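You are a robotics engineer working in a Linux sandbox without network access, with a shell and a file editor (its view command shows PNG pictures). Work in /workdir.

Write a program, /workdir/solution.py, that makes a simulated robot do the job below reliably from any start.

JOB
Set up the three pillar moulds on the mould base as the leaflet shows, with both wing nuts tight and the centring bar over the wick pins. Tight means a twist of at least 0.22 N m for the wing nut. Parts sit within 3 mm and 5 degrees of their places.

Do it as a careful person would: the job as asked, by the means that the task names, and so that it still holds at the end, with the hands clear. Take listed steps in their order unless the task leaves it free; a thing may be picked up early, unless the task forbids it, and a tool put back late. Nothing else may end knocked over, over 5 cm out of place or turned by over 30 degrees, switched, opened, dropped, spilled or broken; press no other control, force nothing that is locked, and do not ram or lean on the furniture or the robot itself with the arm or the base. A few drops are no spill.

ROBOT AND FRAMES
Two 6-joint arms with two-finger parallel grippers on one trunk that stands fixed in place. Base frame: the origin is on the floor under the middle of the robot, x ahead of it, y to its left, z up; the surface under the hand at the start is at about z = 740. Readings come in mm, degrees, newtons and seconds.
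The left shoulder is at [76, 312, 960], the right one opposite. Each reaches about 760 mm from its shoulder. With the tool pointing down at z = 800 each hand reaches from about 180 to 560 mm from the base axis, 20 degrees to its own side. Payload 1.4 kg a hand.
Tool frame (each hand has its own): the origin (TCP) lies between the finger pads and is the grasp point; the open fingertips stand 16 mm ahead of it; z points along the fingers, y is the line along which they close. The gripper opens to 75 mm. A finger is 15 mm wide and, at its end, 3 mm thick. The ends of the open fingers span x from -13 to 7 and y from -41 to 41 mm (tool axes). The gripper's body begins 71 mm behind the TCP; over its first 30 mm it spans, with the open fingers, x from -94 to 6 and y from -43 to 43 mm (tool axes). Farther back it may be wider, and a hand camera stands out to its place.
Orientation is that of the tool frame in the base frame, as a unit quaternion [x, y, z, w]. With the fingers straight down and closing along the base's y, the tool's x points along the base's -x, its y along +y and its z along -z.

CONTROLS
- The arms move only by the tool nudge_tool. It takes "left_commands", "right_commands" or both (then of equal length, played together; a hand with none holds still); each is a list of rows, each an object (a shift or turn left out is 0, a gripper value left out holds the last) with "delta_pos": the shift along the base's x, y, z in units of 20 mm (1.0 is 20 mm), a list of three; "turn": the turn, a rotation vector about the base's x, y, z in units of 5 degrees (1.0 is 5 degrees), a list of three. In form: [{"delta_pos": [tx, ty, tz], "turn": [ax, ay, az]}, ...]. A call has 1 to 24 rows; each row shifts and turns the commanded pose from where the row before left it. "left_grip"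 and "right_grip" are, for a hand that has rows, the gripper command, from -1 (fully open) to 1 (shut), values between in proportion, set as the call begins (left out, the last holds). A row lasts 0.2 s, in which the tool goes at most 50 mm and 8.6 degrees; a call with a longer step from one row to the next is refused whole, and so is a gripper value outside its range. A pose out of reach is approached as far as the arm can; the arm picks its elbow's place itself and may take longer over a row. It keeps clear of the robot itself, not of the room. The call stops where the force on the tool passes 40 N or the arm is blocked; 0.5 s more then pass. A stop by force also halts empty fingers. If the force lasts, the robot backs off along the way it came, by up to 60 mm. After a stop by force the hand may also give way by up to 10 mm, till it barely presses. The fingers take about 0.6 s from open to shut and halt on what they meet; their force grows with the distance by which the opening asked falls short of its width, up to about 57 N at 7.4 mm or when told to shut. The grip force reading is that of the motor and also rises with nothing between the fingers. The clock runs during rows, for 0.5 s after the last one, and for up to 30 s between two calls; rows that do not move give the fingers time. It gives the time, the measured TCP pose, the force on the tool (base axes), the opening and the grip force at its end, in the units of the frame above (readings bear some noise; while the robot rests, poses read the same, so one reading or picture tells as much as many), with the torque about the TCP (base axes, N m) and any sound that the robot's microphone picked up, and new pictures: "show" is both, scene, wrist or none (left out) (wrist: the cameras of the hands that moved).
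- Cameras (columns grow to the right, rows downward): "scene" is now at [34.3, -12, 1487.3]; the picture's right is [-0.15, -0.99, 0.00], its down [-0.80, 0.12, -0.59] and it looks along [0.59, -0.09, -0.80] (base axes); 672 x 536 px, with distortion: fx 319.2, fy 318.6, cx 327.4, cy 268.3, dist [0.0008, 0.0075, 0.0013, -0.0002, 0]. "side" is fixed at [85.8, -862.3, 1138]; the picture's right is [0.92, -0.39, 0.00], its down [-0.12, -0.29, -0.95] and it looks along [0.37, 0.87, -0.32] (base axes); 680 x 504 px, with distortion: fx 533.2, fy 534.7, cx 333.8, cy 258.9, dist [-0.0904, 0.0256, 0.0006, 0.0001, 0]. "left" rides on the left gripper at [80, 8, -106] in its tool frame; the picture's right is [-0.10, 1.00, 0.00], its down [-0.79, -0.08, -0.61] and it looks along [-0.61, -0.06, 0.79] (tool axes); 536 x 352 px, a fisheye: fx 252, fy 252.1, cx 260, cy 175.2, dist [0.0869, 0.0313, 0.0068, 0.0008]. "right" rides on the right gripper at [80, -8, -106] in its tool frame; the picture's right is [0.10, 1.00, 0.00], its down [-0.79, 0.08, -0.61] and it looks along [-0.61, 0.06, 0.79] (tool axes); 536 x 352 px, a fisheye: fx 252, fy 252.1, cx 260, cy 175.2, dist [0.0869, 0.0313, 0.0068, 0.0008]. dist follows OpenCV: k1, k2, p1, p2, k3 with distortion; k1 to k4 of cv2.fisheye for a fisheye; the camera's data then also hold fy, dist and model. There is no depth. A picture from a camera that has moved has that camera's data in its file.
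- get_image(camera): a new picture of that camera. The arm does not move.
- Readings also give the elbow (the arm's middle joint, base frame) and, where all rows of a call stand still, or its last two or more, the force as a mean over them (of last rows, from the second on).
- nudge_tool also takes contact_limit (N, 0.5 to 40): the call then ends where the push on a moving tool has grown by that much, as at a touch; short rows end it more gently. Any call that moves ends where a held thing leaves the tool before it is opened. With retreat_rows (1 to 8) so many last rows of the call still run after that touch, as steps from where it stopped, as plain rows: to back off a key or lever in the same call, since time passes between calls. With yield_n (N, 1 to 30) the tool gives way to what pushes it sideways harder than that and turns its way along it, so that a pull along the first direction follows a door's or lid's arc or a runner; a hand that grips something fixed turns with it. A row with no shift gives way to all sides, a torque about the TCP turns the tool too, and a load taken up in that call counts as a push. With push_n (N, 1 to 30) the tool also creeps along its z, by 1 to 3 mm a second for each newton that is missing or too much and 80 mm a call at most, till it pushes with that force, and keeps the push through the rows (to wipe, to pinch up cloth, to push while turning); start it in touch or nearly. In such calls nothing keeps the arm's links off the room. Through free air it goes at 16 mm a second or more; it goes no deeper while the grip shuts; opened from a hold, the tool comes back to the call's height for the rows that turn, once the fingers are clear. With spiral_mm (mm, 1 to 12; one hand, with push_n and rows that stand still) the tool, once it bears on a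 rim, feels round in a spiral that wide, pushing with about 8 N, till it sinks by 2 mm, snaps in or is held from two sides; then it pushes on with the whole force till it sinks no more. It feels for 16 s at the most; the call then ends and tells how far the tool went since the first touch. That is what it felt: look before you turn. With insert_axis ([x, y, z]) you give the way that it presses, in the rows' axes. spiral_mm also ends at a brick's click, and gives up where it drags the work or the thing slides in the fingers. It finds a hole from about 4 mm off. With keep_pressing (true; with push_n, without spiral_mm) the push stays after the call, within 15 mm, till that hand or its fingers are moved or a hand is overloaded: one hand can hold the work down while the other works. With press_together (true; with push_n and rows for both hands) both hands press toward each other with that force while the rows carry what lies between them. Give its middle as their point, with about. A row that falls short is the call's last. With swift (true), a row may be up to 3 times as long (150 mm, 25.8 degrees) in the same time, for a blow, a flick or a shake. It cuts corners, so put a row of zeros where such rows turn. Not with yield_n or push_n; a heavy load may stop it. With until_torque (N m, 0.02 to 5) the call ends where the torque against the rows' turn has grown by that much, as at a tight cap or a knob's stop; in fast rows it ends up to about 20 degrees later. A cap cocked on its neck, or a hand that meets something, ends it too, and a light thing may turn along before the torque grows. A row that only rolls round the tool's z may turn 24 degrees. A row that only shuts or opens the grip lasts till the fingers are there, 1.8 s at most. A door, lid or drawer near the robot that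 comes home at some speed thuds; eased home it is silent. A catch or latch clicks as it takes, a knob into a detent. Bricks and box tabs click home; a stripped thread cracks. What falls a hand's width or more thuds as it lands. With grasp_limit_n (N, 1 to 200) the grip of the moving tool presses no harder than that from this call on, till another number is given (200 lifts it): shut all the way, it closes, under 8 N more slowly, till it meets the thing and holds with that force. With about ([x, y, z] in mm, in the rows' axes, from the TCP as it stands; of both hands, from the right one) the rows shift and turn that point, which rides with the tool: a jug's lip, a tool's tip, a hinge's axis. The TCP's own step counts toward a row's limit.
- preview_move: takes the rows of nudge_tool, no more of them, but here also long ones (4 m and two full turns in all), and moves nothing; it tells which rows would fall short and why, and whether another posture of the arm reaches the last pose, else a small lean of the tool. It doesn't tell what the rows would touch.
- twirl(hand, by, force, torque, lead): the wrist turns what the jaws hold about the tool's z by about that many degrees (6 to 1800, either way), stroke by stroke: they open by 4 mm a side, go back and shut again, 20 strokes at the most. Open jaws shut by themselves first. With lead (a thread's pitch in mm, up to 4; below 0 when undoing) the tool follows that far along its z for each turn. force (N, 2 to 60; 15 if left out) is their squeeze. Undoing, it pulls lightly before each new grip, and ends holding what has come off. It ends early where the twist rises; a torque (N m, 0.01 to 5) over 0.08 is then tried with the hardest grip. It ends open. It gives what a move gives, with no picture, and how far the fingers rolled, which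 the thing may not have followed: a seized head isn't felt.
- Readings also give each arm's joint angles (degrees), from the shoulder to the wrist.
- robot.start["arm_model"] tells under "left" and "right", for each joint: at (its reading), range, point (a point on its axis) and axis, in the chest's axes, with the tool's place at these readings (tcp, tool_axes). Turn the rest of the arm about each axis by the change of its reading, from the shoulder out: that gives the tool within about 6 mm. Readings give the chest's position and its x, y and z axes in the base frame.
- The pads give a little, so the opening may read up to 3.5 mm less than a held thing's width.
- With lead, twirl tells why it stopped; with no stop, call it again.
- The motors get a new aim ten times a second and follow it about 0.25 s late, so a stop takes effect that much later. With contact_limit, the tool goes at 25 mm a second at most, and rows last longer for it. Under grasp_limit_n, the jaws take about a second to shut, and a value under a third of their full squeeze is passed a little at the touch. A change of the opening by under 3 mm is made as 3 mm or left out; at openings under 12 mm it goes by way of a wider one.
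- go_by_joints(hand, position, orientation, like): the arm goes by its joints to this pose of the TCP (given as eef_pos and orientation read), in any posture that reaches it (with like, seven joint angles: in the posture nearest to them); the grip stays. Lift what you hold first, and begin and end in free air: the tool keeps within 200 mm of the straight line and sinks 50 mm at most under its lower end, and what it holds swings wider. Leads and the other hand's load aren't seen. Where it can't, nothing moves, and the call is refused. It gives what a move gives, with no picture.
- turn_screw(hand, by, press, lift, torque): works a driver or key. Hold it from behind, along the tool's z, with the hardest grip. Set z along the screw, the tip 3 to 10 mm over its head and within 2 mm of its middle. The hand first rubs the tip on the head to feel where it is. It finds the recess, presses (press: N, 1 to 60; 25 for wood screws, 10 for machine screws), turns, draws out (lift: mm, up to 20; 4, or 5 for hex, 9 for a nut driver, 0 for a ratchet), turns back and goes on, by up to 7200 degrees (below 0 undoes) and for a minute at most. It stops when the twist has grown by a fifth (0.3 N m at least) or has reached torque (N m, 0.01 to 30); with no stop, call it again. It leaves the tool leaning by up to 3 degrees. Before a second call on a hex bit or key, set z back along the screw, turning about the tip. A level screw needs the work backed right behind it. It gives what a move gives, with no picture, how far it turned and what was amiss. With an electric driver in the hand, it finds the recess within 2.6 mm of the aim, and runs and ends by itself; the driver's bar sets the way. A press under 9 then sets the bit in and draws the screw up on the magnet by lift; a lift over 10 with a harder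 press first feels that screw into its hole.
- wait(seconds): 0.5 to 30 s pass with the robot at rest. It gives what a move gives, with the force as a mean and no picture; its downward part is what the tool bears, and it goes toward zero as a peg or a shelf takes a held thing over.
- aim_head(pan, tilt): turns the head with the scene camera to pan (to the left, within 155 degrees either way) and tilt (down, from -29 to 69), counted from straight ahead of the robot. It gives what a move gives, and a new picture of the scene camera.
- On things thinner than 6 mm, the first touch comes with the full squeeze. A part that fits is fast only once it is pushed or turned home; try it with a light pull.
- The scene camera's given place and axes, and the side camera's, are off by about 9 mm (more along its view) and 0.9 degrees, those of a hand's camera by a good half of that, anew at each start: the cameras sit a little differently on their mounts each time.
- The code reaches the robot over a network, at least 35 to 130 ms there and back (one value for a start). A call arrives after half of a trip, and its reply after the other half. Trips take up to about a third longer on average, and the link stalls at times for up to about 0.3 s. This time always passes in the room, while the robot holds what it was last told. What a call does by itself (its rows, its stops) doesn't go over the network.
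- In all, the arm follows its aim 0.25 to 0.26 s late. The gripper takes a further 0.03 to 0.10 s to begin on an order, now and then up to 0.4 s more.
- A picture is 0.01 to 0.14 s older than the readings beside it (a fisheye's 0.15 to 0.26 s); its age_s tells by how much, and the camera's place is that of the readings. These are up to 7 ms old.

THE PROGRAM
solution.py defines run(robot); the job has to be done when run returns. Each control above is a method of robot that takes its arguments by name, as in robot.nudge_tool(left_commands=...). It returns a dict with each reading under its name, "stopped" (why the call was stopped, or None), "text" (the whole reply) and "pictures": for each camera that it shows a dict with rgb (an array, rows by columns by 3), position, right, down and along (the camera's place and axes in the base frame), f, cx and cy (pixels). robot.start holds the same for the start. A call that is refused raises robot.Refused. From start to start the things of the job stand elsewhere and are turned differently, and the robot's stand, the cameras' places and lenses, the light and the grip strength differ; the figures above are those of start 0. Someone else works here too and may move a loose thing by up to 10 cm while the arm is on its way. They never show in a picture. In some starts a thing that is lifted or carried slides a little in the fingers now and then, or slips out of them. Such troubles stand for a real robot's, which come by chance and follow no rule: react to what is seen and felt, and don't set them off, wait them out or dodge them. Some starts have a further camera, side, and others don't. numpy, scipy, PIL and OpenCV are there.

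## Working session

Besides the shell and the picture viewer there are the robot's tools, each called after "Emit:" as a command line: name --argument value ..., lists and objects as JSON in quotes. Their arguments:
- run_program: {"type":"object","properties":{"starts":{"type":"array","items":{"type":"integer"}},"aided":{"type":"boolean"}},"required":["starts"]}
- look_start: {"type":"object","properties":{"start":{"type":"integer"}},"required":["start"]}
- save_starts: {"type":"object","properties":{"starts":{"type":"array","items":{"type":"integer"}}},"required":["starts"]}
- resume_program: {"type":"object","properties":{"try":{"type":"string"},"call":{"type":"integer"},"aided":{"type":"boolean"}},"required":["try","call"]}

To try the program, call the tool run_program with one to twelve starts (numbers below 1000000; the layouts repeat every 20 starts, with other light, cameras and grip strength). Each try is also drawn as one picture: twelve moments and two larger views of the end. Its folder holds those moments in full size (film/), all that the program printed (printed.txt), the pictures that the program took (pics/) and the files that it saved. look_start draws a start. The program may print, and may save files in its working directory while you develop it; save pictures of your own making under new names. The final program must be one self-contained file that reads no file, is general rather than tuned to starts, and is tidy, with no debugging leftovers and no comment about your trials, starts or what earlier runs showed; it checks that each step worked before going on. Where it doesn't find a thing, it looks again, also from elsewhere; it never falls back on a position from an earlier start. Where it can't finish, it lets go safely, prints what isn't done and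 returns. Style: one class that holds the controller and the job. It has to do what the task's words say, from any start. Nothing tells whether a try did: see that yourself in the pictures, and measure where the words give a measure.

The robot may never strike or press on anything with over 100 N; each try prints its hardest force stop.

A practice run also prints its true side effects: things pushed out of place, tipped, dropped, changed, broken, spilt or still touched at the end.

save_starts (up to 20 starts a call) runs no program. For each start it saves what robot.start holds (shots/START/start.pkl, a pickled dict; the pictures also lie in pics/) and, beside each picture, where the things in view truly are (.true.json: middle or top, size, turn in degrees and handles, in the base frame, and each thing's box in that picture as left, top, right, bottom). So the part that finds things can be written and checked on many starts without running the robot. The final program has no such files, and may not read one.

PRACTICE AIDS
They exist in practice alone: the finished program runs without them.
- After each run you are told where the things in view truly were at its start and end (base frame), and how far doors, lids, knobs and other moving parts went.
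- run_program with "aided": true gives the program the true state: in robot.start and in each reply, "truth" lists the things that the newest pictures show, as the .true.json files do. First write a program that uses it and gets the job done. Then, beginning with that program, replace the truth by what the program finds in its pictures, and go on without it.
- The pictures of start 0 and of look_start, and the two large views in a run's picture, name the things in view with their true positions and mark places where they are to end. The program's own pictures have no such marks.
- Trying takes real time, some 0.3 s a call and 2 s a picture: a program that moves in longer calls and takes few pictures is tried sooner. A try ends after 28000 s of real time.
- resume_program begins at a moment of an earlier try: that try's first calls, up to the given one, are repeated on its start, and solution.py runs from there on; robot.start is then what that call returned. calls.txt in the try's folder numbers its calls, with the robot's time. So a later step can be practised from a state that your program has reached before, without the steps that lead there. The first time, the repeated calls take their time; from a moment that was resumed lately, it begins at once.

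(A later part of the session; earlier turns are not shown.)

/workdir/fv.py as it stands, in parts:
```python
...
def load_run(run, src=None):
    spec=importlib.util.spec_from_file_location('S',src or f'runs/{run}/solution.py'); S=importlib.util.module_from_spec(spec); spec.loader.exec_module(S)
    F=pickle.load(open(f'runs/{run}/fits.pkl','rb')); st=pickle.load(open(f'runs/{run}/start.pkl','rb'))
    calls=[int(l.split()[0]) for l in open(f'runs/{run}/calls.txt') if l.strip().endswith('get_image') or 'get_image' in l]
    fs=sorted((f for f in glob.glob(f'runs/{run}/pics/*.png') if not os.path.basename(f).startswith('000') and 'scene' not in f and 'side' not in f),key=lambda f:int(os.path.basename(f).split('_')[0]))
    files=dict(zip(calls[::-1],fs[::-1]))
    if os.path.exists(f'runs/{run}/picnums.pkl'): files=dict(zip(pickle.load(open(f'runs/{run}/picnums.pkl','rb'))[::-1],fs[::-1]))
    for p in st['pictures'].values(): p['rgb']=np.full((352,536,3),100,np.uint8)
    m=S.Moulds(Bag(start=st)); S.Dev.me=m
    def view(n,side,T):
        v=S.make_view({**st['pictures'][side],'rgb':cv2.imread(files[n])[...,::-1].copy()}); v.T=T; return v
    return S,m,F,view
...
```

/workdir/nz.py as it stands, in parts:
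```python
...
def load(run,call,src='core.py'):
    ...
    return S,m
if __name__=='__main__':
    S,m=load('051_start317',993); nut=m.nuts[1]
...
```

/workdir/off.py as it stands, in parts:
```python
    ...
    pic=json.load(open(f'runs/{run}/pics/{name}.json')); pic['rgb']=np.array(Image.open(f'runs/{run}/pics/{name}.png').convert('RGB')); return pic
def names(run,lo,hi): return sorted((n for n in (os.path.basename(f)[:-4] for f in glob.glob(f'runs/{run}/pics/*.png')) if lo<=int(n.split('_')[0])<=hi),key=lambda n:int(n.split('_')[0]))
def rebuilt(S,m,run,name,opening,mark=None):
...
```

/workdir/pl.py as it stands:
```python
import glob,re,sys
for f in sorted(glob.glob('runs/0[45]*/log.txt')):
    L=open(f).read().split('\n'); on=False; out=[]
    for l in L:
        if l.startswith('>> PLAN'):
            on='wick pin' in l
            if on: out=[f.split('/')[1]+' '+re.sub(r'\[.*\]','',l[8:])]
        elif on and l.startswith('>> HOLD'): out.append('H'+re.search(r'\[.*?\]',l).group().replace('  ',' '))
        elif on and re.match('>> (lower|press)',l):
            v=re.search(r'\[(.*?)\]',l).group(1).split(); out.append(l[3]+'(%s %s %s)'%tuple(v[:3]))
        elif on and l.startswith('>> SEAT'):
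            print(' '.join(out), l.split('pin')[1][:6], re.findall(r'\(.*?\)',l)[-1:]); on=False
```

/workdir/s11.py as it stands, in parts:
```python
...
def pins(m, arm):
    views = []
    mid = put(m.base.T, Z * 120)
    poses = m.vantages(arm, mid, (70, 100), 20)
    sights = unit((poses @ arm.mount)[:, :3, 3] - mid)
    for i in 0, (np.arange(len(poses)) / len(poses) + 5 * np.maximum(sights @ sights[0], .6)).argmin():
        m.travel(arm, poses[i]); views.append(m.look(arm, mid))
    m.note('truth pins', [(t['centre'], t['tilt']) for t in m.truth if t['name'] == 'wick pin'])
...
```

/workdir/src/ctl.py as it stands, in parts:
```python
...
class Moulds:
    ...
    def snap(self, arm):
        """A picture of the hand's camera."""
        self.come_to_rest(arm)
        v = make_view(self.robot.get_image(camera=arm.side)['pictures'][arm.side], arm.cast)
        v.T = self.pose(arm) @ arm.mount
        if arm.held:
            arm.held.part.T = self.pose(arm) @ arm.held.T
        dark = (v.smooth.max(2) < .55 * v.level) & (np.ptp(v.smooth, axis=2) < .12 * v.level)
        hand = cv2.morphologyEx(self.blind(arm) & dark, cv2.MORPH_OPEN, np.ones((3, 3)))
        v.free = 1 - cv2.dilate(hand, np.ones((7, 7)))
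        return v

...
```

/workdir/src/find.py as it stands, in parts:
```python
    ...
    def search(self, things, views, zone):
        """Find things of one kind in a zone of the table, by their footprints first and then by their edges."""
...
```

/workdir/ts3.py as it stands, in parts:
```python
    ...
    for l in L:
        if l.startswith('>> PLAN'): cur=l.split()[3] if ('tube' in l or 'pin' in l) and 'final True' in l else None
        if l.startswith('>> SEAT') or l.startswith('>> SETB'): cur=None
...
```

```bash
cd /workdir && python pl.py | grep 058 | sed 's/ wick pin//; s/cost //; s/final True //; s/  */ /g' | cut -c1-900; awk '/PLAN medium wick/{c++} c==1' runs/058_start512/log.txt | grep -v "wait\|mould base\|board" | cut -c1-170 | head -75
```

```text
058_start512 large left 11.3 grasp 32 tilts 46 46 0 H[-1.7 0. 0.8 -0.1 -1. 0. ] l(3. -2.8 10.3) p(1.3 -3.6 -3.3) True ['([540.0, -157.0, 808.0], -131.0, 0)']
058_start512 medium left 10.1 grasp 28 tilts 40 41 0 H[-1.2 0.1 0.6 -0. -0.7 0. ] l(5.1 -6.9 9.7) p(5.1 -7.1 12.6) l(4.1 -4.4 12.3) p(2.1 -4.2 13.) l(4.1 -4.7 11.8) p(0.5 -4.9 13.3) l(4.1 -5.8 11.5) p(2.2 -4.4 12.) l(4.1 -2.9 11.5) p(1. -1.9 11.7) l(2.3 -3.1 11.3) p(0.5 -2.9 11.8) l(2.2 -3.4 11.1) p(4.1 -6.3 10.5) l(1.3 -1.9 10.1) p(-1.1 -0.2 11.4) l(2.2 -1.9 10.5) p(-1.3 0.5 11.1) l(2.5 -2.7 9.7) p(0.2 -1.2 10.8) l(1.6 -3.1 9.2) p(-0.5 -2.4 10.3) l(1.5 -2.5 9.4) p(0.1 -2.3 9.7) False ['([479.0, -175.0, 820.0], -117.0, 16)']
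058_start514 large left 11.6 grasp 26 tilts 37 36 0 H[-0.6 0.1 0.5 0. -0.3 -0. ] l(1.2 -1.4 -2.9) p(1.4 -1.4 -2.9) True ['([447.0, -144.0, 808.0], -96.0, 0)']
058_start514 medium left 7.6 grasp 12 tilts 20 21 0 H[-1.6 0.1 0.4 -0. -0.9 0. ] l(1.8 -2.3 18.6) p(-1.7 1.4 0.5) True ['([395.0, -114.0, 808.0], -70.0, 0)']
058_start514 small left 6.6 grasp 0 tilts 6 6 0 H[-3.1 -0. -0. 0. -1.7 -0. ] l(0.4 -0.1 -0.6) p(-0.5 -0.2 -0.2) True ['([342.0, -85.0, 808.0], -176.0, 2)']
>> PLAN medium wick pin left cost 10.1 final True grasp 28 [550.4 103.7 751.2] [ 479.3 -170.8  745.6] tilts 40 41 0
357 602.8 nudge l n1 {'left_grip': 0.4666666666666667, 'grasp_limit_n': 200} [499.6  65.9 919.7] F[ 0.8 -1.   0.2] o19.9 
358 606.5 nudge l n15  [524.8 110.2 870.7] F[0.3 0.3 0.7] o19.9 
   fit#813 medium wick pin pic[360] score 0.71 seen 289 d [ 4.1 -3.1  0.1 -0.1  0.2  0.1]
   fit#814 medium wick pin pic[360] score 0.71 seen 289 d [ 4.2 -3.1  0.1 -0.1  0.2  0.1]
361 609.4 nudge l n5  [538.  103.9 854.2] F[-0.9  1.3 -0.2] o19.9 
362 611.0 nudge l n4  [545.5  95.8 842.2] F[-0.9  0.6  0.7] o19.9 
363 612.1 nudge l n3  [550.8  92.  837.3] F[-1.9  1.1  0.1] o19.9 
364 613.3 nudge l n3  [551.   91.7 838.2] F[-0.7  0.1 -0.1] o19.9 
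365 614.5 nudge l n3  [551.5  91.9 837.7] F[ 2.2 -0.3 -0.2] o19.9 
366 615.5 nudge l n1 {'left_grip': 1.0, 'grasp_limit_n': 200} [551.1  92.  837.3] F[-1.2  0.  -1.4] o2.5 
367 617.7 nudge l n8  [550.   92.  864.6] F[-1.   0.6 -2.1] o2.5 
368 621.1 nudge l n13  [ 478.9 -121.  1012.8] F[-2.3  2.7 -1.5] o2.5 
369 623.3 nudge l n8  [ 423.7 -209.1  923. ] F[ 2.1 -2.7  0.8] o2.5 
   fit#815 medium wick pin pic[371] score 0.73 seen 160 d [ 1.3  0.1 -0.2 -0.1  0.6  0.1]
   fit#816 medium wick pin pic[371] score 0.79 seen 158 d [-1.2  0.1  0.6 -0.  -0.7  0. ]
   fit#817 medium wick pin pic[371] score 0.73 seen 160 d [ 1.3  0.1 -0.2 -0.1  0.7  0.1]
>> HOLD [-1.2  0.1  0.6 -0.  -0.7  0. ] ([437.0, -197.0, 896.0], -44, 1) ([431.0, -197.0, 893.0], -100.0, 1)
372 626.1 nudge l n5  [ 470.5 -181.3  880.4] F[ 0.1 -0.3  0.5] o2.5 
373 627.5 nudge l n4  [ 470.3 -182.1  872.3] F[-5.5  6.4 -0.3] o2.5 
374 628.7 nudge l n3  [ 469.4 -183.   869.8] F[-1.6  2.4  0.6] o2.5 
375 629.9 nudge l n3  [ 470.  -183.6  874.1] F[-1.8  2.1 -0.7] o2.5 
376 631.1 nudge l n3  [ 468.5 -182.6  868.5] F[ 0.1 -0.8  0. ] o2.5 
>> hover [-0.7  0.6 32.4  0.3  0.1 -0.1] [0.1, -0.8, 0.0]
   fit#818 base pic[378] score 0.62 seen 1802 d [-0.4 -0.7  0.7  0.3 -0.  -0.1]
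   fit#819 base pic[378] score 0.62 seen 1801 d [-0.4 -0.7  0.7  0.3  0.  -0.1]
   fit#820 medium seal pic[378] score 0.66 seen 213 d [ 1.3 -0.5  0.   0.1 -0.   0. ]
   fit#821 medium seal pic[378] score 0.66 seen 213 d [ 1.3 -0.5  0.   0.1 -0.   0. ]
379 633.8 nudge l n4  [ 471.5 -184.7  857.7] F[-3.2  2.8 -0.6] o2.5 
380 635.0 nudge l n3  [ 473.7 -182.8  857.6] F[-2.1  2.   0.3] o2.5 
381 636.2 nudge l n3  [ 475.3 -183.2  856.9] F[ 1.8 -3.8  1. ] o2.5 
382 637.4 nudge l n3  [ 472.6 -183.4  856.7] F[-2.1  2.5  0.1] o2.5 
>> hover [-0.8  1.4 20.2  0.1  0.1  0. ] [-2.1, 2.5, 0.1]
   fit#822 base pic[384] score 0.60 seen 1950 d [ 0.1  0.   0.5  0.3  0.1 -0.1]
   fit#823 base pic[384] score 0.60 seen 1950 d [ 0.1  0.   0.5  0.3  0.1 -0.1]
   fit#824 medium seal pic[384] score 0.62 seen 215 d [ 1.2 -0.4  0.   0.1 -0.   0. ]
   fit#825 medium seal pic[384] score 0.60 seen 215 d [ 1.2 -0.4  0.   0.1 -0.   0. ]
385 640.0 nudge l n3  [ 474.6 -184.   857.7] F[-1.4  1.1  0.2] o2.5 
386 641.2 nudge l n3  [ 474.6 -182.9  856.2] F[-0.8  0.1  0.1] o2.5 
>> hover [-0.1  0.3 19.9  0.1  0.1  0.1] [-0.8, 0.1, 0.1]
387 643.0 nudge l n6  [ 475.1 -184.4  854.4] F[ 0.2 -1.3  4.2] o2.5 
388 644.8 nudge l n6  [ 476.9 -186.   853.7] F[-1.4  1.   5. ] o2.5 
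389 646.6 nudge l n6  [ 478.9 -188.2  846.9] F[-2.2  1.9  3.9] o2.4 
390 648.4 nudge l n6  [ 478.4 -188.3  846.7] F[ 0.8 -1.9  5.4] o2.4 
391 650.0 nudge l n5  [ 478.4 -188.3  846.4] F[-1.4  1.4  4.3] o2.4 
>> lower [ 5.1 -6.9  9.7 -1.4 -0.9 -0. ] [-1.4, 1.4, 4.3]
392 653.2 nudge l n13  [ 477.2 -188.2  846.6] F[-1.   1.7  1.7] o2.4 
393 654.4 nudge l n3  [ 478.3 -188.2  849.3] F[-3.3  3.5 -0.2] o2.4 
>> press [ 5.1 -7.1 12.6 -1.5 -1.   0.2] [-3.3, 3.5, -0.2]
   fit#826 base pic[395] score 0.60 seen 1985 d [-0.9 -0.6  0.3  0.3  0.  -0.1]
   fit#827 base pic[395] score 0.60 seen 1985 d [-0.9 -0.6  0.3  0.3  0.  -0.1]
>> PUSH False [ 7.4 -7.  12.9 -1.5 -0.9  0.3] [-2.5, 2.8, -0.2]
>>   is ([485.0, -176.0, 820.0], -102.0, 4)
396 657.1 nudge l n4  [ 471.7 -182.   851.6] F[-2.5  3.2 -1.6] o2.4 
397 658.3 nudge l n3  [ 471.  -185.1  857.7] F[ 2.4 -2.3 -0.2] o2.4 
398 659.5 nudge l n3  [ 470.6 -184.5  857.8] F[ 2.5 -1.7 -0.6] o2.4 
399 660.7 nudge l n3  [ 472.6 -182.6  857.1] F[-1.8  1.6  0. ] o2.4 
>> hover [ 0.4  0.7 21.1  0.1 -0.1 -0.3] [-1.8, 1.6, 0.0]
   fit#828 base pic[402] score 0.54 seen 1945 d [-0.4 -0.7  0.8  0.3  0.  -0. ]
   fit#829 base pic[402] score 0.52 seen 1941 d [-0.2 -1.2  0.4  0.1 -0.2  0.2]
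403 664.3 nudge l n3  [ 471.8 -183.7  859.1] F[-0.3 -0.2 -0.4] o2.4 
404 665.5 nudge l n3  [ 472.7 -183.9  857.6] F[-2.   1.7 -0.6] o2.4 
405 666.7 nudge l n3  [ 471.6 -183.1  854.4] F[-2.3  1.9 -0.9] o2.4 
406 667.9 nudge l n3  [ 473.  -183.3  855.4] F[-0.3 -0.3 -0.4] o2.4 
>> hover [-0.1 -0.  18.8 -0.   0.2  0.1] [-0.3, -0.3, -0.4]
407 669.7 nudge l n6  [ 472.8 -184.7  849.8] F[-0.1 -0.9  1.1] o2.4 
408 671.3 nudge l n5  [ 474.1 -187.2  849.5] F[-1.   0.6  3.1] o2.4 
409 672.9 nudge l n5  [ 474.2 -188.1  849.2] F[-0.4  1.6  4.2] o2.4 
>> lower [ 4.1 -4.4 12.3 -0.8 -0.7 -0.3] [-0.4, 1.6, 4.2]
410 676.1 nudge l n13  [ 474.2 -186.   848.9] F[-0.7  0.3  2.3] o2.4 
411 679.3 nudge l n13  [ 473.7 -185.9  847.4] F[ 0.1 -0.8  6.1] o2.4 
412 682.5 nudge l n13  [ 470.9 -185.1  845.2] F[-0.1 -0.2  8. ] o2.4 
413 685.7 nudge l n13  [ 470.9 -185.   843.4] F[ 0.1  0.7 11.6] o2.4 
414 688.9 nudge l n13  [ 469.4 -184.4  842.1] F[ 0.6  0.8 15.2] o2.4 
415 692.1 nudge l n13  [ 468.5 -184.4  839.1] F[-0.7 -0.2 16.5] o2.4 
```

```bash
cd /workdir && cat > pz.py <<'E'
# pz.py run cols zoom x0 y0 x1 y1 callnums (dev runs: by call numbers)
import sys,glob,os,cv2,numpy as np,pickle
def files(run):
    num=lambda f:int(os.path.basename(f).split('_')[0])
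    fs=[f for f in sorted(glob.glob(f'runs/{run}/pics/*.png'),key=num) if num(f)>0 and 'scene' not in f and 'side' not in f]
    calls=[int(l.split()[0]) for l in open(f'runs/{run}/calls.txt') if 'get_image' in l]
    return dict(zip(calls,fs))
if __name__=='__main__':
    run=sys.argv[1]; cols,z,x0,y0,x1,y1=map(int,sys.argv[2:8]); F=files(run); ims=[]
    for a in sys.argv[8:]:
        lo,hi=(map(int,a.split('-')) if '-' in a else (int(a),int(a)))
        for c,f in F.items():
            if lo<=c<=hi:
                im=cv2.resize(cv2.imread(f)[y0:y1,x0:x1],None,fx=z,fy=z,interpolation=cv2.INTER_CUBIC); cv2.putText(im,f'{c} '+os.path.basename(f)[:-4],(5,18),0,.6,(0,255,255),1); ims.append(im)
    while len(ims)%cols: ims.append(ims[0]*0)
    cv2.imwrite('v/a.png',np.vstack([np.hstack(ims[i:i+cols]) for i in range(0,len(ims),cols)]))
E
python pz.py 058_start512 5 3 215 0 315 270 371-470
```

```text
(no output)
```

View /workdir/v/a.png

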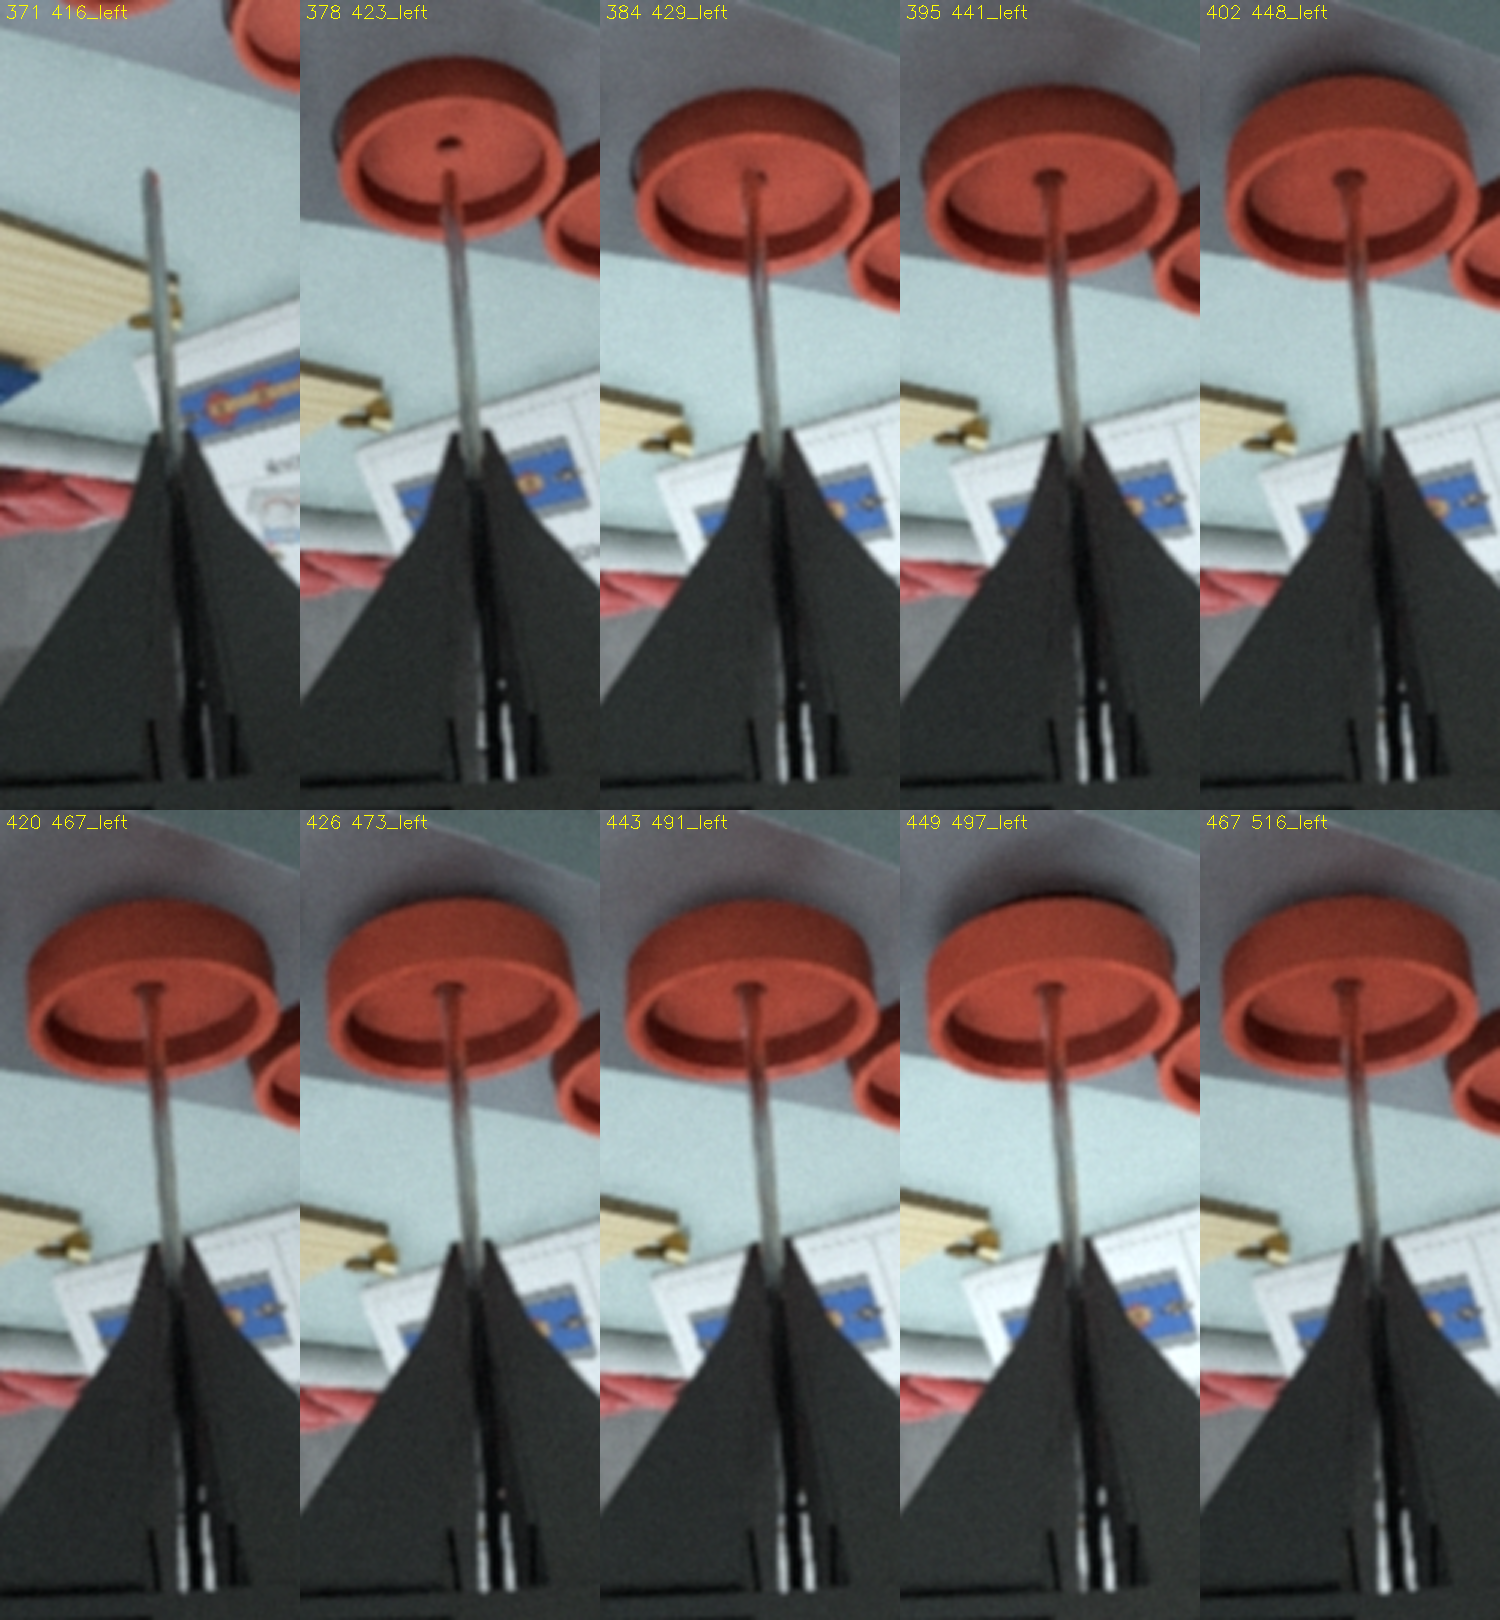

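```bash
cd /workdir && awk '/PLAN medium wick/{c++} c==1' runs/058_start512/log.txt | grep ">> PUSH\|>>   is\|>> SEAT\|SETBACK" | cut -c1-150 | head -28; python - <<'E'
import pickle
S=pickle.load(open('runs/058_start512/snaps.pkl','rb'))
for s in S:
    if 370<s['n']<680:
        print(s['n'],[(t['name'][:6],t['centre'],t['tilt']) for t in s['truth'] if t['name'] in('medium seal','wick pin','mould base') and abs(t['centre'][0]-482)<30 and t['centre'][1]<0])
E
sed -n 1,22p src/shapes.py; grep -n "def make_base" -A22 src/shapes.py; sed -n 275,283p src/job.py
```

```text
>> PUSH False [ 7.4 -7.  12.9 -1.5 -0.9  0.3] [-2.5, 2.8, -0.2]
>>   is ([485.0, -176.0, 820.0], -102.0, 4)
>> PUSH False [ 3.1 -3.8 14.2 -1.1 -1.1  0.4] [0.6, 0.8, 1.8]
>>   is ([481.0, -173.0, 822.0], -105.0, 4)
>> PUSH False [ 2.9 -3.  14.1 -1.1 -0.6  0.5] [1.4, -2.0, 2.6]
>>   is ([482.0, -173.0, 822.0], -108.0, 5)
>> PUSH False [ 3.7 -3.5 13.6 -1.4 -0.8  0.3] [0.0, 0.0, 1.7]
>>   is ([480.0, -171.0, 822.0], -111.0, 7)
>> PUSH False [ 2.3 -1.7 13.3 -0.5 -0.3  0.3] [-2.5, 2.7, 1.0]
>>   is ([482.0, -171.0, 822.0], -111.0, 8)
>> PUSH False [ 1.8 -2.4 13.1 -0.9 -0.5  0.5] [0.8, -0.9, 1.3]
>>   is ([479.0, -173.0, 821.0], -111.0, 8)
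>> PUSH False [ 6.1 -5.2 12.  -1.6 -1.2  0.1] [-2.9, 3.4, 1.0]
>>   is ([486.0, -176.0, 821.0], -115.0, 12)
>> PUSH False [-0.7 -0.4 11.4 -0.4  0.2  0.6] [-0.9, 1.6, 0.5]
>>   is ([476.0, -168.0, 820.0], -116.0, 14)
>> PUSH False [-0.8  0.3 11.4 -0.6 -0.1  0.4] [-1.5, 1.4, 1.2]
>>   is ([480.0, -169.0, 820.0], -117.0, 14)
>> PUSH False [ 2.  -0.2 11.3 -0.9 -0.4  0.4] [-0.4, -0.6, 0.7]
>>   is ([480.0, -166.0, 820.0], -117.0, 15)
>> PUSH False [ 1.6 -1.2 11.2 -1.2 -0.6  0.3] [-0.6, 1.1, 0.4]
>>   is ([477.0, -170.0, 820.0], -117.0, 15)
>> PUSH False [ 0.7 -2.7 10.9 -0.9 -0.5  0.1] [-0.6, -0.9, 2.8]
>>   is ([479.0, -175.0, 820.0], -117.0, 16)
>> SEAT medium wick pin False ([479.0, -176.0, 819.0], -43, 1) ([479.0, -175.0, 820.0], -117.0, 16)
>> SETBACK medium wick pin it does not go into its place call 653
371 [('mould ', [482.0, -173.0, 798.0], 0), ('medium', [483.0, -173.0, 767.0], 3)]
378 [('mould ', [482.0, -173.0, 798.0], 0), ('medium', [483.0, -173.0, 767.0], 3), ('wick p', [476.0, -169.0, 840.0], 1)]
384 [('mould ', [482.0, -173.0, 798.0], 0), ('medium', [483.0, -173.0, 767.0], 3), ('wick p', [479.0, -171.0, 828.0], 1)]
395 [('mould ', [482.0, -173.0, 798.0], 0), ('medium', [482.0, -173.0, 766.0], 0), ('wick p', [485.0, -176.0, 820.0], 4)]
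402 [('mould ', [482.0, -173.0, 798.0], 0), ('medium', [474.0, -166.0, 775.0], 1), ('wick p', [478.0, -170.0, 829.0], 6)]
420 [('mould ', [482.0, -173.0, 798.0], 0), ('medium', [478.0, -170.0, 768.0], 5), ('wick p', [481.0, -173.0, 822.0], 4)]
426 [('mould ', [482.0, -173.0, 798.0], 0), ('medium', [472.0, -166.0, 771.0], 7), ('wick p', [477.0, -170.0, 824.0], 6)]
443 [('mould ', [482.0, -173.0, 798.0], 0), ('medium', [479.0, -171.0, 768.0], 5), ('wick p', [482.0, -173.0, 822.0], 5)]
449 [('mould ', [482.0, -173.0, 798.0], 0), ('medium', [473.0, -168.0, 776.0], 6), ('wick p', [477.0, -172.0, 830.0], 6)]
467 [('mould ', [482.0, -173.0, 798.0], 0), ('medium', [475.0, -167.0, 768.0], 6), ('wick p', [480.0, -171.0, 822.0], 7)]
473 [('mould ', [482.0, -173.0, 798.0], 0), ('medium', [472.0, -165.0, 776.0], 7), ('wick p', [478.0, -170.0, 829.0], 8)]
490 [('mould ', [482.0, -173.0, 798.0], 0), ('medium', [475.0, -166.0, 768.0], 7), ('wick p', [482.0, -171.0, 822.0], 8)]
496 [('mould ', [482.0, -173.0, 798.0], 0), ('medium', [472.0, -164.0, 775.0], 7), ('wick p', [478.0, -170.0, 828.0], 9)]
513 [('mould ', [482.0, -173.0, 798.0], 0), ('medium', [472.0, -168.0, 768.0], 7), ('wick p', [479.0, -173.0, 821.0], 8)]
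519 [('mould ', [482.0, -173.0, 798.0], 0), ('medium', [469.0, -163.0, 770.0], 8), ('wick p', [476.0, -169.0, 823.0], 10)]
537 [('mould ', [482.0, -173.0, 798.0], 0), ('medium', [477.0, -168.0, 768.0], 7), ('wick p', [486.0, -176.0, 821.0], 12)]
543 [('mould ', [482.0, -173.0, 798.0], 0), ('medium', [467.0, -162.0, 779.0], 8), ('wick p', [477.0, -172.0, 831.0], 14)]
559 [('mould ', [482.0, -173.0, 798.0], 0), ('medium', [465.0, -158.0, 769.0], 0), ('wick p', [476.0, -168.0, 820.0], 14)]
565 [('mould ', [482.0, -173.0, 798.0], 0), ('medium', [469.0, -160.0, 779.0], 1), ('wick p', [479.0, -170.0, 831.0], 14)]
581 [('mould ', [482.0, -173.0, 798.0], 0), ('medium', [470.0, -159.0, 769.0], 1), ('wick p', [480.0, -169.0, 820.0], 14)]
587 [('mould ', [482.0, -173.0, 798.0], 0), ('medium', [467.0, -161.0, 778.0], 1), ('wick p', [477.0, -171.0, 830.0], 15)]
603 [('mould ', [482.0, -173.0, 798.0], 0), ('medium', [469.0, -156.0, 769.0], 0), ('wick p', [480.0, -166.0, 820.0], 15)]
609 [('mould ', [482.0, -173.0, 798.0], 0), ('medium', [465.0, -161.0, 780.0], 1), ('wick p', [477.0, -171.0, 831.0], 15)]
626 [('mould ', [482.0, -173.0, 798.0], 0), ('medium', [465.0, -160.0, 769.0], 0), ('wick p', [477.0, -170.0, 820.0], 15)]
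632 [('mould ', [482.0, -173.0, 798.0], 0), ('medium', [465.0, -159.0, 777.0], 1), ('wick p', [477.0, -170.0, 829.0], 16)]
649 [('mould ', [482.0, -173.0, 798.0], 0), ('medium', [467.0, -164.0, 769.0], 1), ('wick p', [479.0, -175.0, 820.0], 16)]
658 [('mould ', [482.0, -173.0, 798.0], 0)]
667 [('mould ', [482.0, -173.0, 798.0], 0)]
670 [('mould ', [482.0, -173.0, 798.0], 0)]
674 [('mould ', [482.0, -173.0, 798.0], 0)]
678 [('mould ', [482.0, -173.0, 798.0], 0)]
from kin import *
#--
# The things

TABLE, BOARD = 740., 749.  # heights of their tops
SIZES = {'large': (60, 28.5), 'medium': (0, 24.5), 'small': (-60, 20.5)}  # place along the base, the seal's radius
HOLES = np.array([x * X for x, _ in SIZES.values()])
POST, PITCH = 106., 1.25  # the posts' places along the base, and their thread
DECK, FLOOR, SEAL_FLOOR, PIN_FOOT, SHOULDER, STUD = 20., 18.5, 22.5, 5., 101.8, 116.  # heights over the base's foot
ROUND = frames(np.zeros(3), spin(Z, np.arange(0, 360, 15)))
PIN_TIP = [rod(2, -22, 0, pitch=1.5)]


def block(xs, ys, zs):
    return [np.mean(xs), np.mean(ys), np.mean(zs), np.ptp(xs) / 2, np.ptp(ys) / 2, np.ptp(zs) / 2, 0]


def drum(r, z0, z1, x=0.):
    return [x, 0, (z0 + z1) / 2, r, r, (z1 - z0) / 2, 1]


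def make_thing(kind, shape, blocks, **more):
72:def make_base():
73-    shape = [box((-120, 120), (-41.8, 41.8), (0, DECK))]
74-    blocks = [block((-120, 120), (-42, 42), (0, DECK))]
75-    for x, r in SIZES.values():
76-        shape += [rod(r + 1.1, 16.75, DECK, x, sign=-1, style=None),
77-                  rod(r + 1.1, 18.74, 18.75, x, sign=0, style='line'),
78-                  rod(2.3, 6, 16.75, x, sign=-1, style='top')]
79-    for x in (-POST, POST):
80-        shape += [rod(8.75, DECK, SHOULDER, x), rod(3.8, SHOULDER, 113.5, x)]
81-        blocks += [drum(9, DECK, SHOULDER, x), drum(4, SHOULDER, STUD, x)]
82-    return make_thing('base', shape, blocks, looks=[(0, 14, 'grey', range(0, 180, 4))])
83-
84-
85-def make_board(name, *ledges):
86-    sides = [((-130, 130), (-110, 110), (0, 9)), *ledges]
87-    return make_thing('board', [box(*s, pitch=6) for s in sides], [block(xs, ys, (0, zs[1])) for xs, ys, zs in sides],
88-                      name=name, looks=[(0, 5, 'wood', range(-15, 16, 3))])
89-
90-
91-def make_leaflet():
92-    sheet = [(x + t, y, z) for x, z in ((0, 0), (147, 258)) for t in (0, 2) for y in (-210, 210)]
93-    return make_thing('leaflet', [solid(sheet, pitch=8, style='limb')], [block((-6, 200), (-215, 215), (-10, 305))],
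94-                      slope=turn(29.7 * Y), footprint=[(x, y) for x in (0, 60) for y in (-212, 212)],
    def hover(self, arm, T, height):
        """Bring the held part exactly over a pose."""
        self.settle(arm, frame(height * Z) @ T @ inv(arm.held.T), .6, 4, arm.held.T[:3, 3])

    def height(self, arm, T):
        """How far the held part is over a pose."""
        return (self.pose(arm) @ arm.held.T - T)[2, 3]

    def anchor(self, arm, thing, views, reach, doubt):
```

```bash
cd /workdir && cat > pb.py <<'E'
import glob,re,pickle,numpy as np
np.set_printoptions(precision=1,suppress=True,linewidth=200)
rows=[]
for f in sorted(glob.glob('runs/0[345]*/log.txt')):
    run=f.split('/')[1]
    if run<'036': continue
    try: S={s['n']:s for s in pickle.load(open(f'runs/{run}/snaps.pkl','rb'))}
    except Exception: continue
    on=False
    for l in open(f):
        if l.startswith('>> PLAN'):
            on='wick pin' in l and 'final True' in l; first=True
            if on: name=l.split()[2]; tilt=int(l.split()[-2]); hov=None; pic=None
        elif on and 'seal pic[' in l: pic=int(re.search(r'pic\[(\d+)',l).group(1)); h0=hov
        elif on and l.startswith('>> hover'): hov=np.array(re.search(r'\[(.*?)\]',l).group(1).split(),float)
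        elif on and l.startswith('>> HOLD'): H=np.array(re.search(r'\[(.*?)\]',l).group(1).split(),float)
        elif on and l.startswith('>> lower') and first and pic in S:
            first=False; s=S[pic]; tr=s['truth']
            seal=[t for t in tr if t['name']==name+' seal']; pins=[t for t in tr if t['name']=='wick pin' and t['centre'][2]>820]
            if seal and pins:
                p=min(pins,key=lambda t:np.hypot(*(np.array(t['centre'])-seal[0]['centre'])[:2]))
                d=np.array(p['centre'],float)-seal[0]['centre']; w=np.array(seal[0]['centre'][:2])-s['T'][:2,3]; w/=np.linalg.norm(w)
                e=d[:2]-h0[:2]; rows.append([tilt,e@w,e@[-w[1],w[0]],p['centre'][2]-808-h0[2],p['tilt'],H[0]])
        elif on and l.startswith('>> PUSH False'): last=re.search(r'\[(.*?)\]',l).group(1).split()[:3]
        elif on and l.startswith('>> PUSH True'): last=None
        elif on and l.startswith('>>   is') and last and run!='058_start512': print(run,name,tilt,last,l[8:].strip())
R=np.array(rows)
for lo,hi in (0,10),(10,20),(20,30),(30,40),(40,70):
    k=(R[:,0]>=lo)&(R[:,0]<hi); print(lo,hi,k.sum(),'mean',R[k,1:].mean(0),'sd',R[k,1:].std(0))
print(np.corrcoef(R.T).round(2)*10)
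E
python pb.py
```

```text
036_start10 small 26 ['0.2', '-1.4', '14.3'] ([457.0, -97.0, 826.0], -140.0, 1)
036_start10 small 26 ['-0.2', '0.1', '14.1'] ([457.0, -95.0, 826.0], -141.0, 1)
036_start7 medium 16 ['0.6', '-5.7', '13.7'] ([377.0, -119.0, 822.0], -92.0, 0)
036_start7 medium 16 ['2.5', '-6.', '13.6'] ([379.0, -119.0, 822.0], -93.0, 0)
036_start7 medium 16 ['0.5', '-3.1', '13.6'] ([378.0, -116.0, 822.0], -93.0, 0)
040_start7 small 26 ['4.2', '-4.5', '13.2'] ([431.0, -86.0, 822.0], -139.0, 1)
040_start9 large 26 ['5.1', '-0.1', '12.5'] ([384.0, -282.0, 822.0], -107.0, 0)
044_start11 medium 26 ['3.9', '-4.6', '12.3'] ([431.0, -114.0, 822.0], -109.0, 1)
044_start15 large 46 ['3.7', '0.6', '13.6'] ([511.0, -147.0, 822.0], -98.0, 1)
044_start19 medium 6 ['0.6', '0.8', '15.9'] ([442.0, 78.0, 826.0], 149.0, 2)
045_start1 large 6 ['3.6', '-0.3', '13.7'] ([335.0, -69.0, 822.0], -123.0, 1)
045_start18 large 6 ['2.', '-2.2', '15.4'] ([357.0, -48.0, 822.0], -103.0, 1)
045_start18 large 6 ['2.1', '-2.5', '15.2'] ([356.0, -48.0, 822.0], -101.0, 1)
045_start18 large 6 ['-0.9', '1.4', '14.2'] ([356.0, -45.0, 821.0], -101.0, 2)
045_start6 medium 36 ['0.3', '3.3', '16.3'] ([513.0, -76.0, 826.0], -86.0, 2)
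046_start105 large 6 ['6.3', '-6.', '14.7'] ([343.0, -30.0, 822.0], -103.0, 0)
046_start105 large 6 ['1.3', '-1.3', '14.8'] ([339.0, -26.0, 822.0], -107.0, 0)
046_start105 large 6 ['-0.4', '-1.4', '14.6'] ([338.0, -27.0, 822.0], -108.0, 1)
046_start105 medium 6 ['3.', '-1.3', '12.9'] ([399.0, -35.0, 822.0], -131.0, 1)
046_start110 large 46 ['4.8', '-0.3', '14.'] ([503.0, -214.0, 822.0], -168.0, 1)
046_start17 large 26 ['3.5', '-3.7', '12.3'] ([541.0, -18.0, 822.0], -114.0, 1)
046_start17 small 16 ['1.5', '-1.6', '20.9'] ([427.0, -60.0, 826.0], -107.0, 0)
046_start2 large 26 ['2.', '-1.8', '15.2'] ([348.0, -57.0, 826.0], -147.0, 0)
051_start307 large 16 ['2.8', '-2.1', '14.8'] ([327.0, -147.0, 826.0], -89.0, 1)
051_start313 medium 6 ['1.7', '-2.7', '13.'] ([328.0, -78.0, 822.0], -156.0, 1)
0 10 22 mean [ 1.   0.  -0.1  1.4 -2.1] sd [1.1 0.7 1.2 0.6 0.6]
10 20 27 mean [ 0.   0.1 -0.1  0.8 -1.5] sd [1.4 0.6 1.5 0.7 1.1]
20 30 41 mean [-0.8 -0.1  0.9  0.9 -1.3] sd [1.6 0.8 1.3 0.7 1.1]
30 40 23 mean [-1.5 -0.2  1.3  0.9 -1.3] sd [1.9 0.6 1.2 0.7 1.2]
40 70 22 mean [-1.4 -0.3  1.5  0.6 -1.3] sd [2.2 1.2 1.2 0.6 1. ]
[[10.  -4.4 -1.4  4.1 -2.3  2.2]
 [-4.4 10.   1.7 -4.6  4.2 -6.2]
 [-1.4  1.7 10.  -2.1  0.2 -0.7]
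 [ 4.1 -4.6 -2.1 10.  -1.5  2. ]
 [-2.3  4.2  0.2 -1.5 10.  -4.7]
 [ 2.2 -6.2 -0.7  2.  -4.7 10. ]]
```

```bash
cd /workdir && cat > pc.py <<'E'
import glob,re,pickle,numpy as np
for f in sorted(glob.glob('runs/0[345]*/log.txt')):
    run=f.split('/')[1]
    if run<'036' or run=='058_start512': continue
    try: S={s['n']:s for s in pickle.load(open(f'runs/{run}/snaps.pkl','rb'))}
    except Exception: continue
    on=False
    for l in open(f):
        if l.startswith('>> PLAN'):
            on='wick pin' in l and 'final True' in l; out=[]; bad=False
            if on: name=l.split()[2]; home=np.array(re.findall(r'\[(.*?)\]',l)[1].split(),float); seen=set(); ref=None
        elif on and ' base pic[' in l:
            n=int(re.search(r'pic\[(\d+)',l).group(1))
            if n in seen or n not in S: continue
            seen.add(n); tr=S[n]['truth']; b=[t for t in tr if t['name']=='mould base'][0]
            x={'large':60,'medium':0,'small':-60}[name]; a=np.radians(b['yaw']); c=np.array(b['centre'][:2])+x*np.array([np.cos(a),np.sin(a)])
            seal=[t for t in tr if t['name']==name+' seal']; pins=[t for t in tr if t['name']=='wick pin' and np.hypot(*(t['centre'][:2]-c))<20]
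            if seal and pins: out.append('%d s(%.0f %.0f %d) p%d/%d'%(n,*(seal[0]['centre'][:2]-c),seal[0]['centre'][2]-765,pins[0]['centre'][2]-808,pins[0]['tilt']))
        elif on and l.startswith('>> PUSH False'): bad=True; out.append('F')
        elif on and l.startswith('>> SEAT'):
            on=False
            if bad: print(run,name,' '.join(out[1:-1]))
E
python pc.py
```

```text
036_start10 small 499 s(1 1 1) p22/1 517 s(1 -0 0) p18/1 F 523 s(1 -0 0) p26/1 541 s(1 -0 0) p18/1 F 547 s(1 -0 0) p21/0 559 s(1 -0 0) p2/1
036_start7 medium 399 s(1 -3 2) p22/0 417 s(1 -5 3) p14/0 F 423 s(1 1 11) p23/1 438 s(2 -5 3) p14/0 F 444 s(-1 2 10) p21/1 461 s(2 -2 3) p14/0 F 467 s(0 1 13) p24/0 483 s(0 0 2) p1/0
040_start7 small 403 s(3 -2 2) p23/1 422 s(3 -2 2) p14/1 F 428 s(-0 1 12) p24/1 444 s(-0 0 1) p0/1
040_start9 large 300 s(2 0 2) p24/0 319 s(2 0 2) p14/0 F 323 s(-4 0 11) p23/1 336 s(-0 0 1) p0/1
044_start11 medium 483 s(2 -4 2) p20/1 501 s(3 -3 2) p14/1 F 507 s(1 1 13) p24/0 521 s(0 -1 1) p0/1
044_start15 large 333 s(3 0 2) p23/1 353 s(2 0 2) p14/1 F 359 s(-3 0 10) p22/2 375 s(-0 0 1) p0/2
044_start19 medium 385 s(0 0 0) p23/1 400 s(0 0 0) p18/2 F 406 s(0 0 0) p24/2 421 s(0 0 0) p2/2
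045_start1 large 298 s(-0 0 5) p20/2 318 s(3 -1 2) p14/1 F 324 s(-2 0 9) p21/2 342 s(-0 -1 1) p0/2
045_start18 large 301 s(2 -2 2) p20/1 319 s(2 -2 2) p14/1 F 325 s(-1 -2 10) p22/1 342 s(2 -2 2) p14/1 F 348 s(-2 1 9) p21/1 367 s(1 1 1) p13/2 F 373 s(-0 -1 9) p21/1 389 s(1 -0 1) p0/1
045_start6 medium 356 s(0 1 0) p23/1 371 s(0 1 0) p18/2 F 376 s(0 1 0) p23/1 391 s(0 1 1) p7/10
046_start105 large 295 s(3 -2 2) p21/1 314 s(6 -5 3) p14/0 F 320 s(-1 -1 10) p21/1 338 s(1 -1 3) p14/0 F 344 s(-1 -1 10) p21/1 359 s(1 -2 3) p14/1 F 365 s(-2 1 9) p20/1 384 s(0 1 1) p0/1
046_start105 medium 422 s(2 0 2) p23/0 439 s(2 0 2) p14/1 F 445 s(-2 2 9) p21/1 458 s(0 -1 2) p2/0
046_start110 large 305 s(1 0 2) p22/1 324 s(3 -1 2) p14/1 F 330 s(-3 -2 8) p19/2 345 s(-1 0 1) p0/1
046_start17 large 357 s(2 -3 2) p23/2 376 s(2 -3 2) p14/1 F 382 s(-4 -2 11) p23/2 394 s(1 0 1) p0/2
046_start17 small 486 s(0 -0 0) p18/1 505 s(0 -0 0) p18/0 F 511 s(0 -0 0) p20/0 530 s(0 -0 1) p0/2
046_start2 large 341 s(-0 -1 2) p24/0 362 s(-0 -1 0) p18/0 F 368 s(-0 -1 0) p25/1 383 s(-0 -0 1) p0/1
051_start307 large 361 s(0 1 0) p19/1 379 s(0 1 0) p18/1 F 385 s(0 1 0) p26/0 400 s(0 1 1) p0/0
051_start313 medium 362 s(2 -2 2) p20/2 381 s(2 -1 2) p14/1 F 387 s(0 0 12) p24/1 402 s(0 -1 1) p0/1
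```

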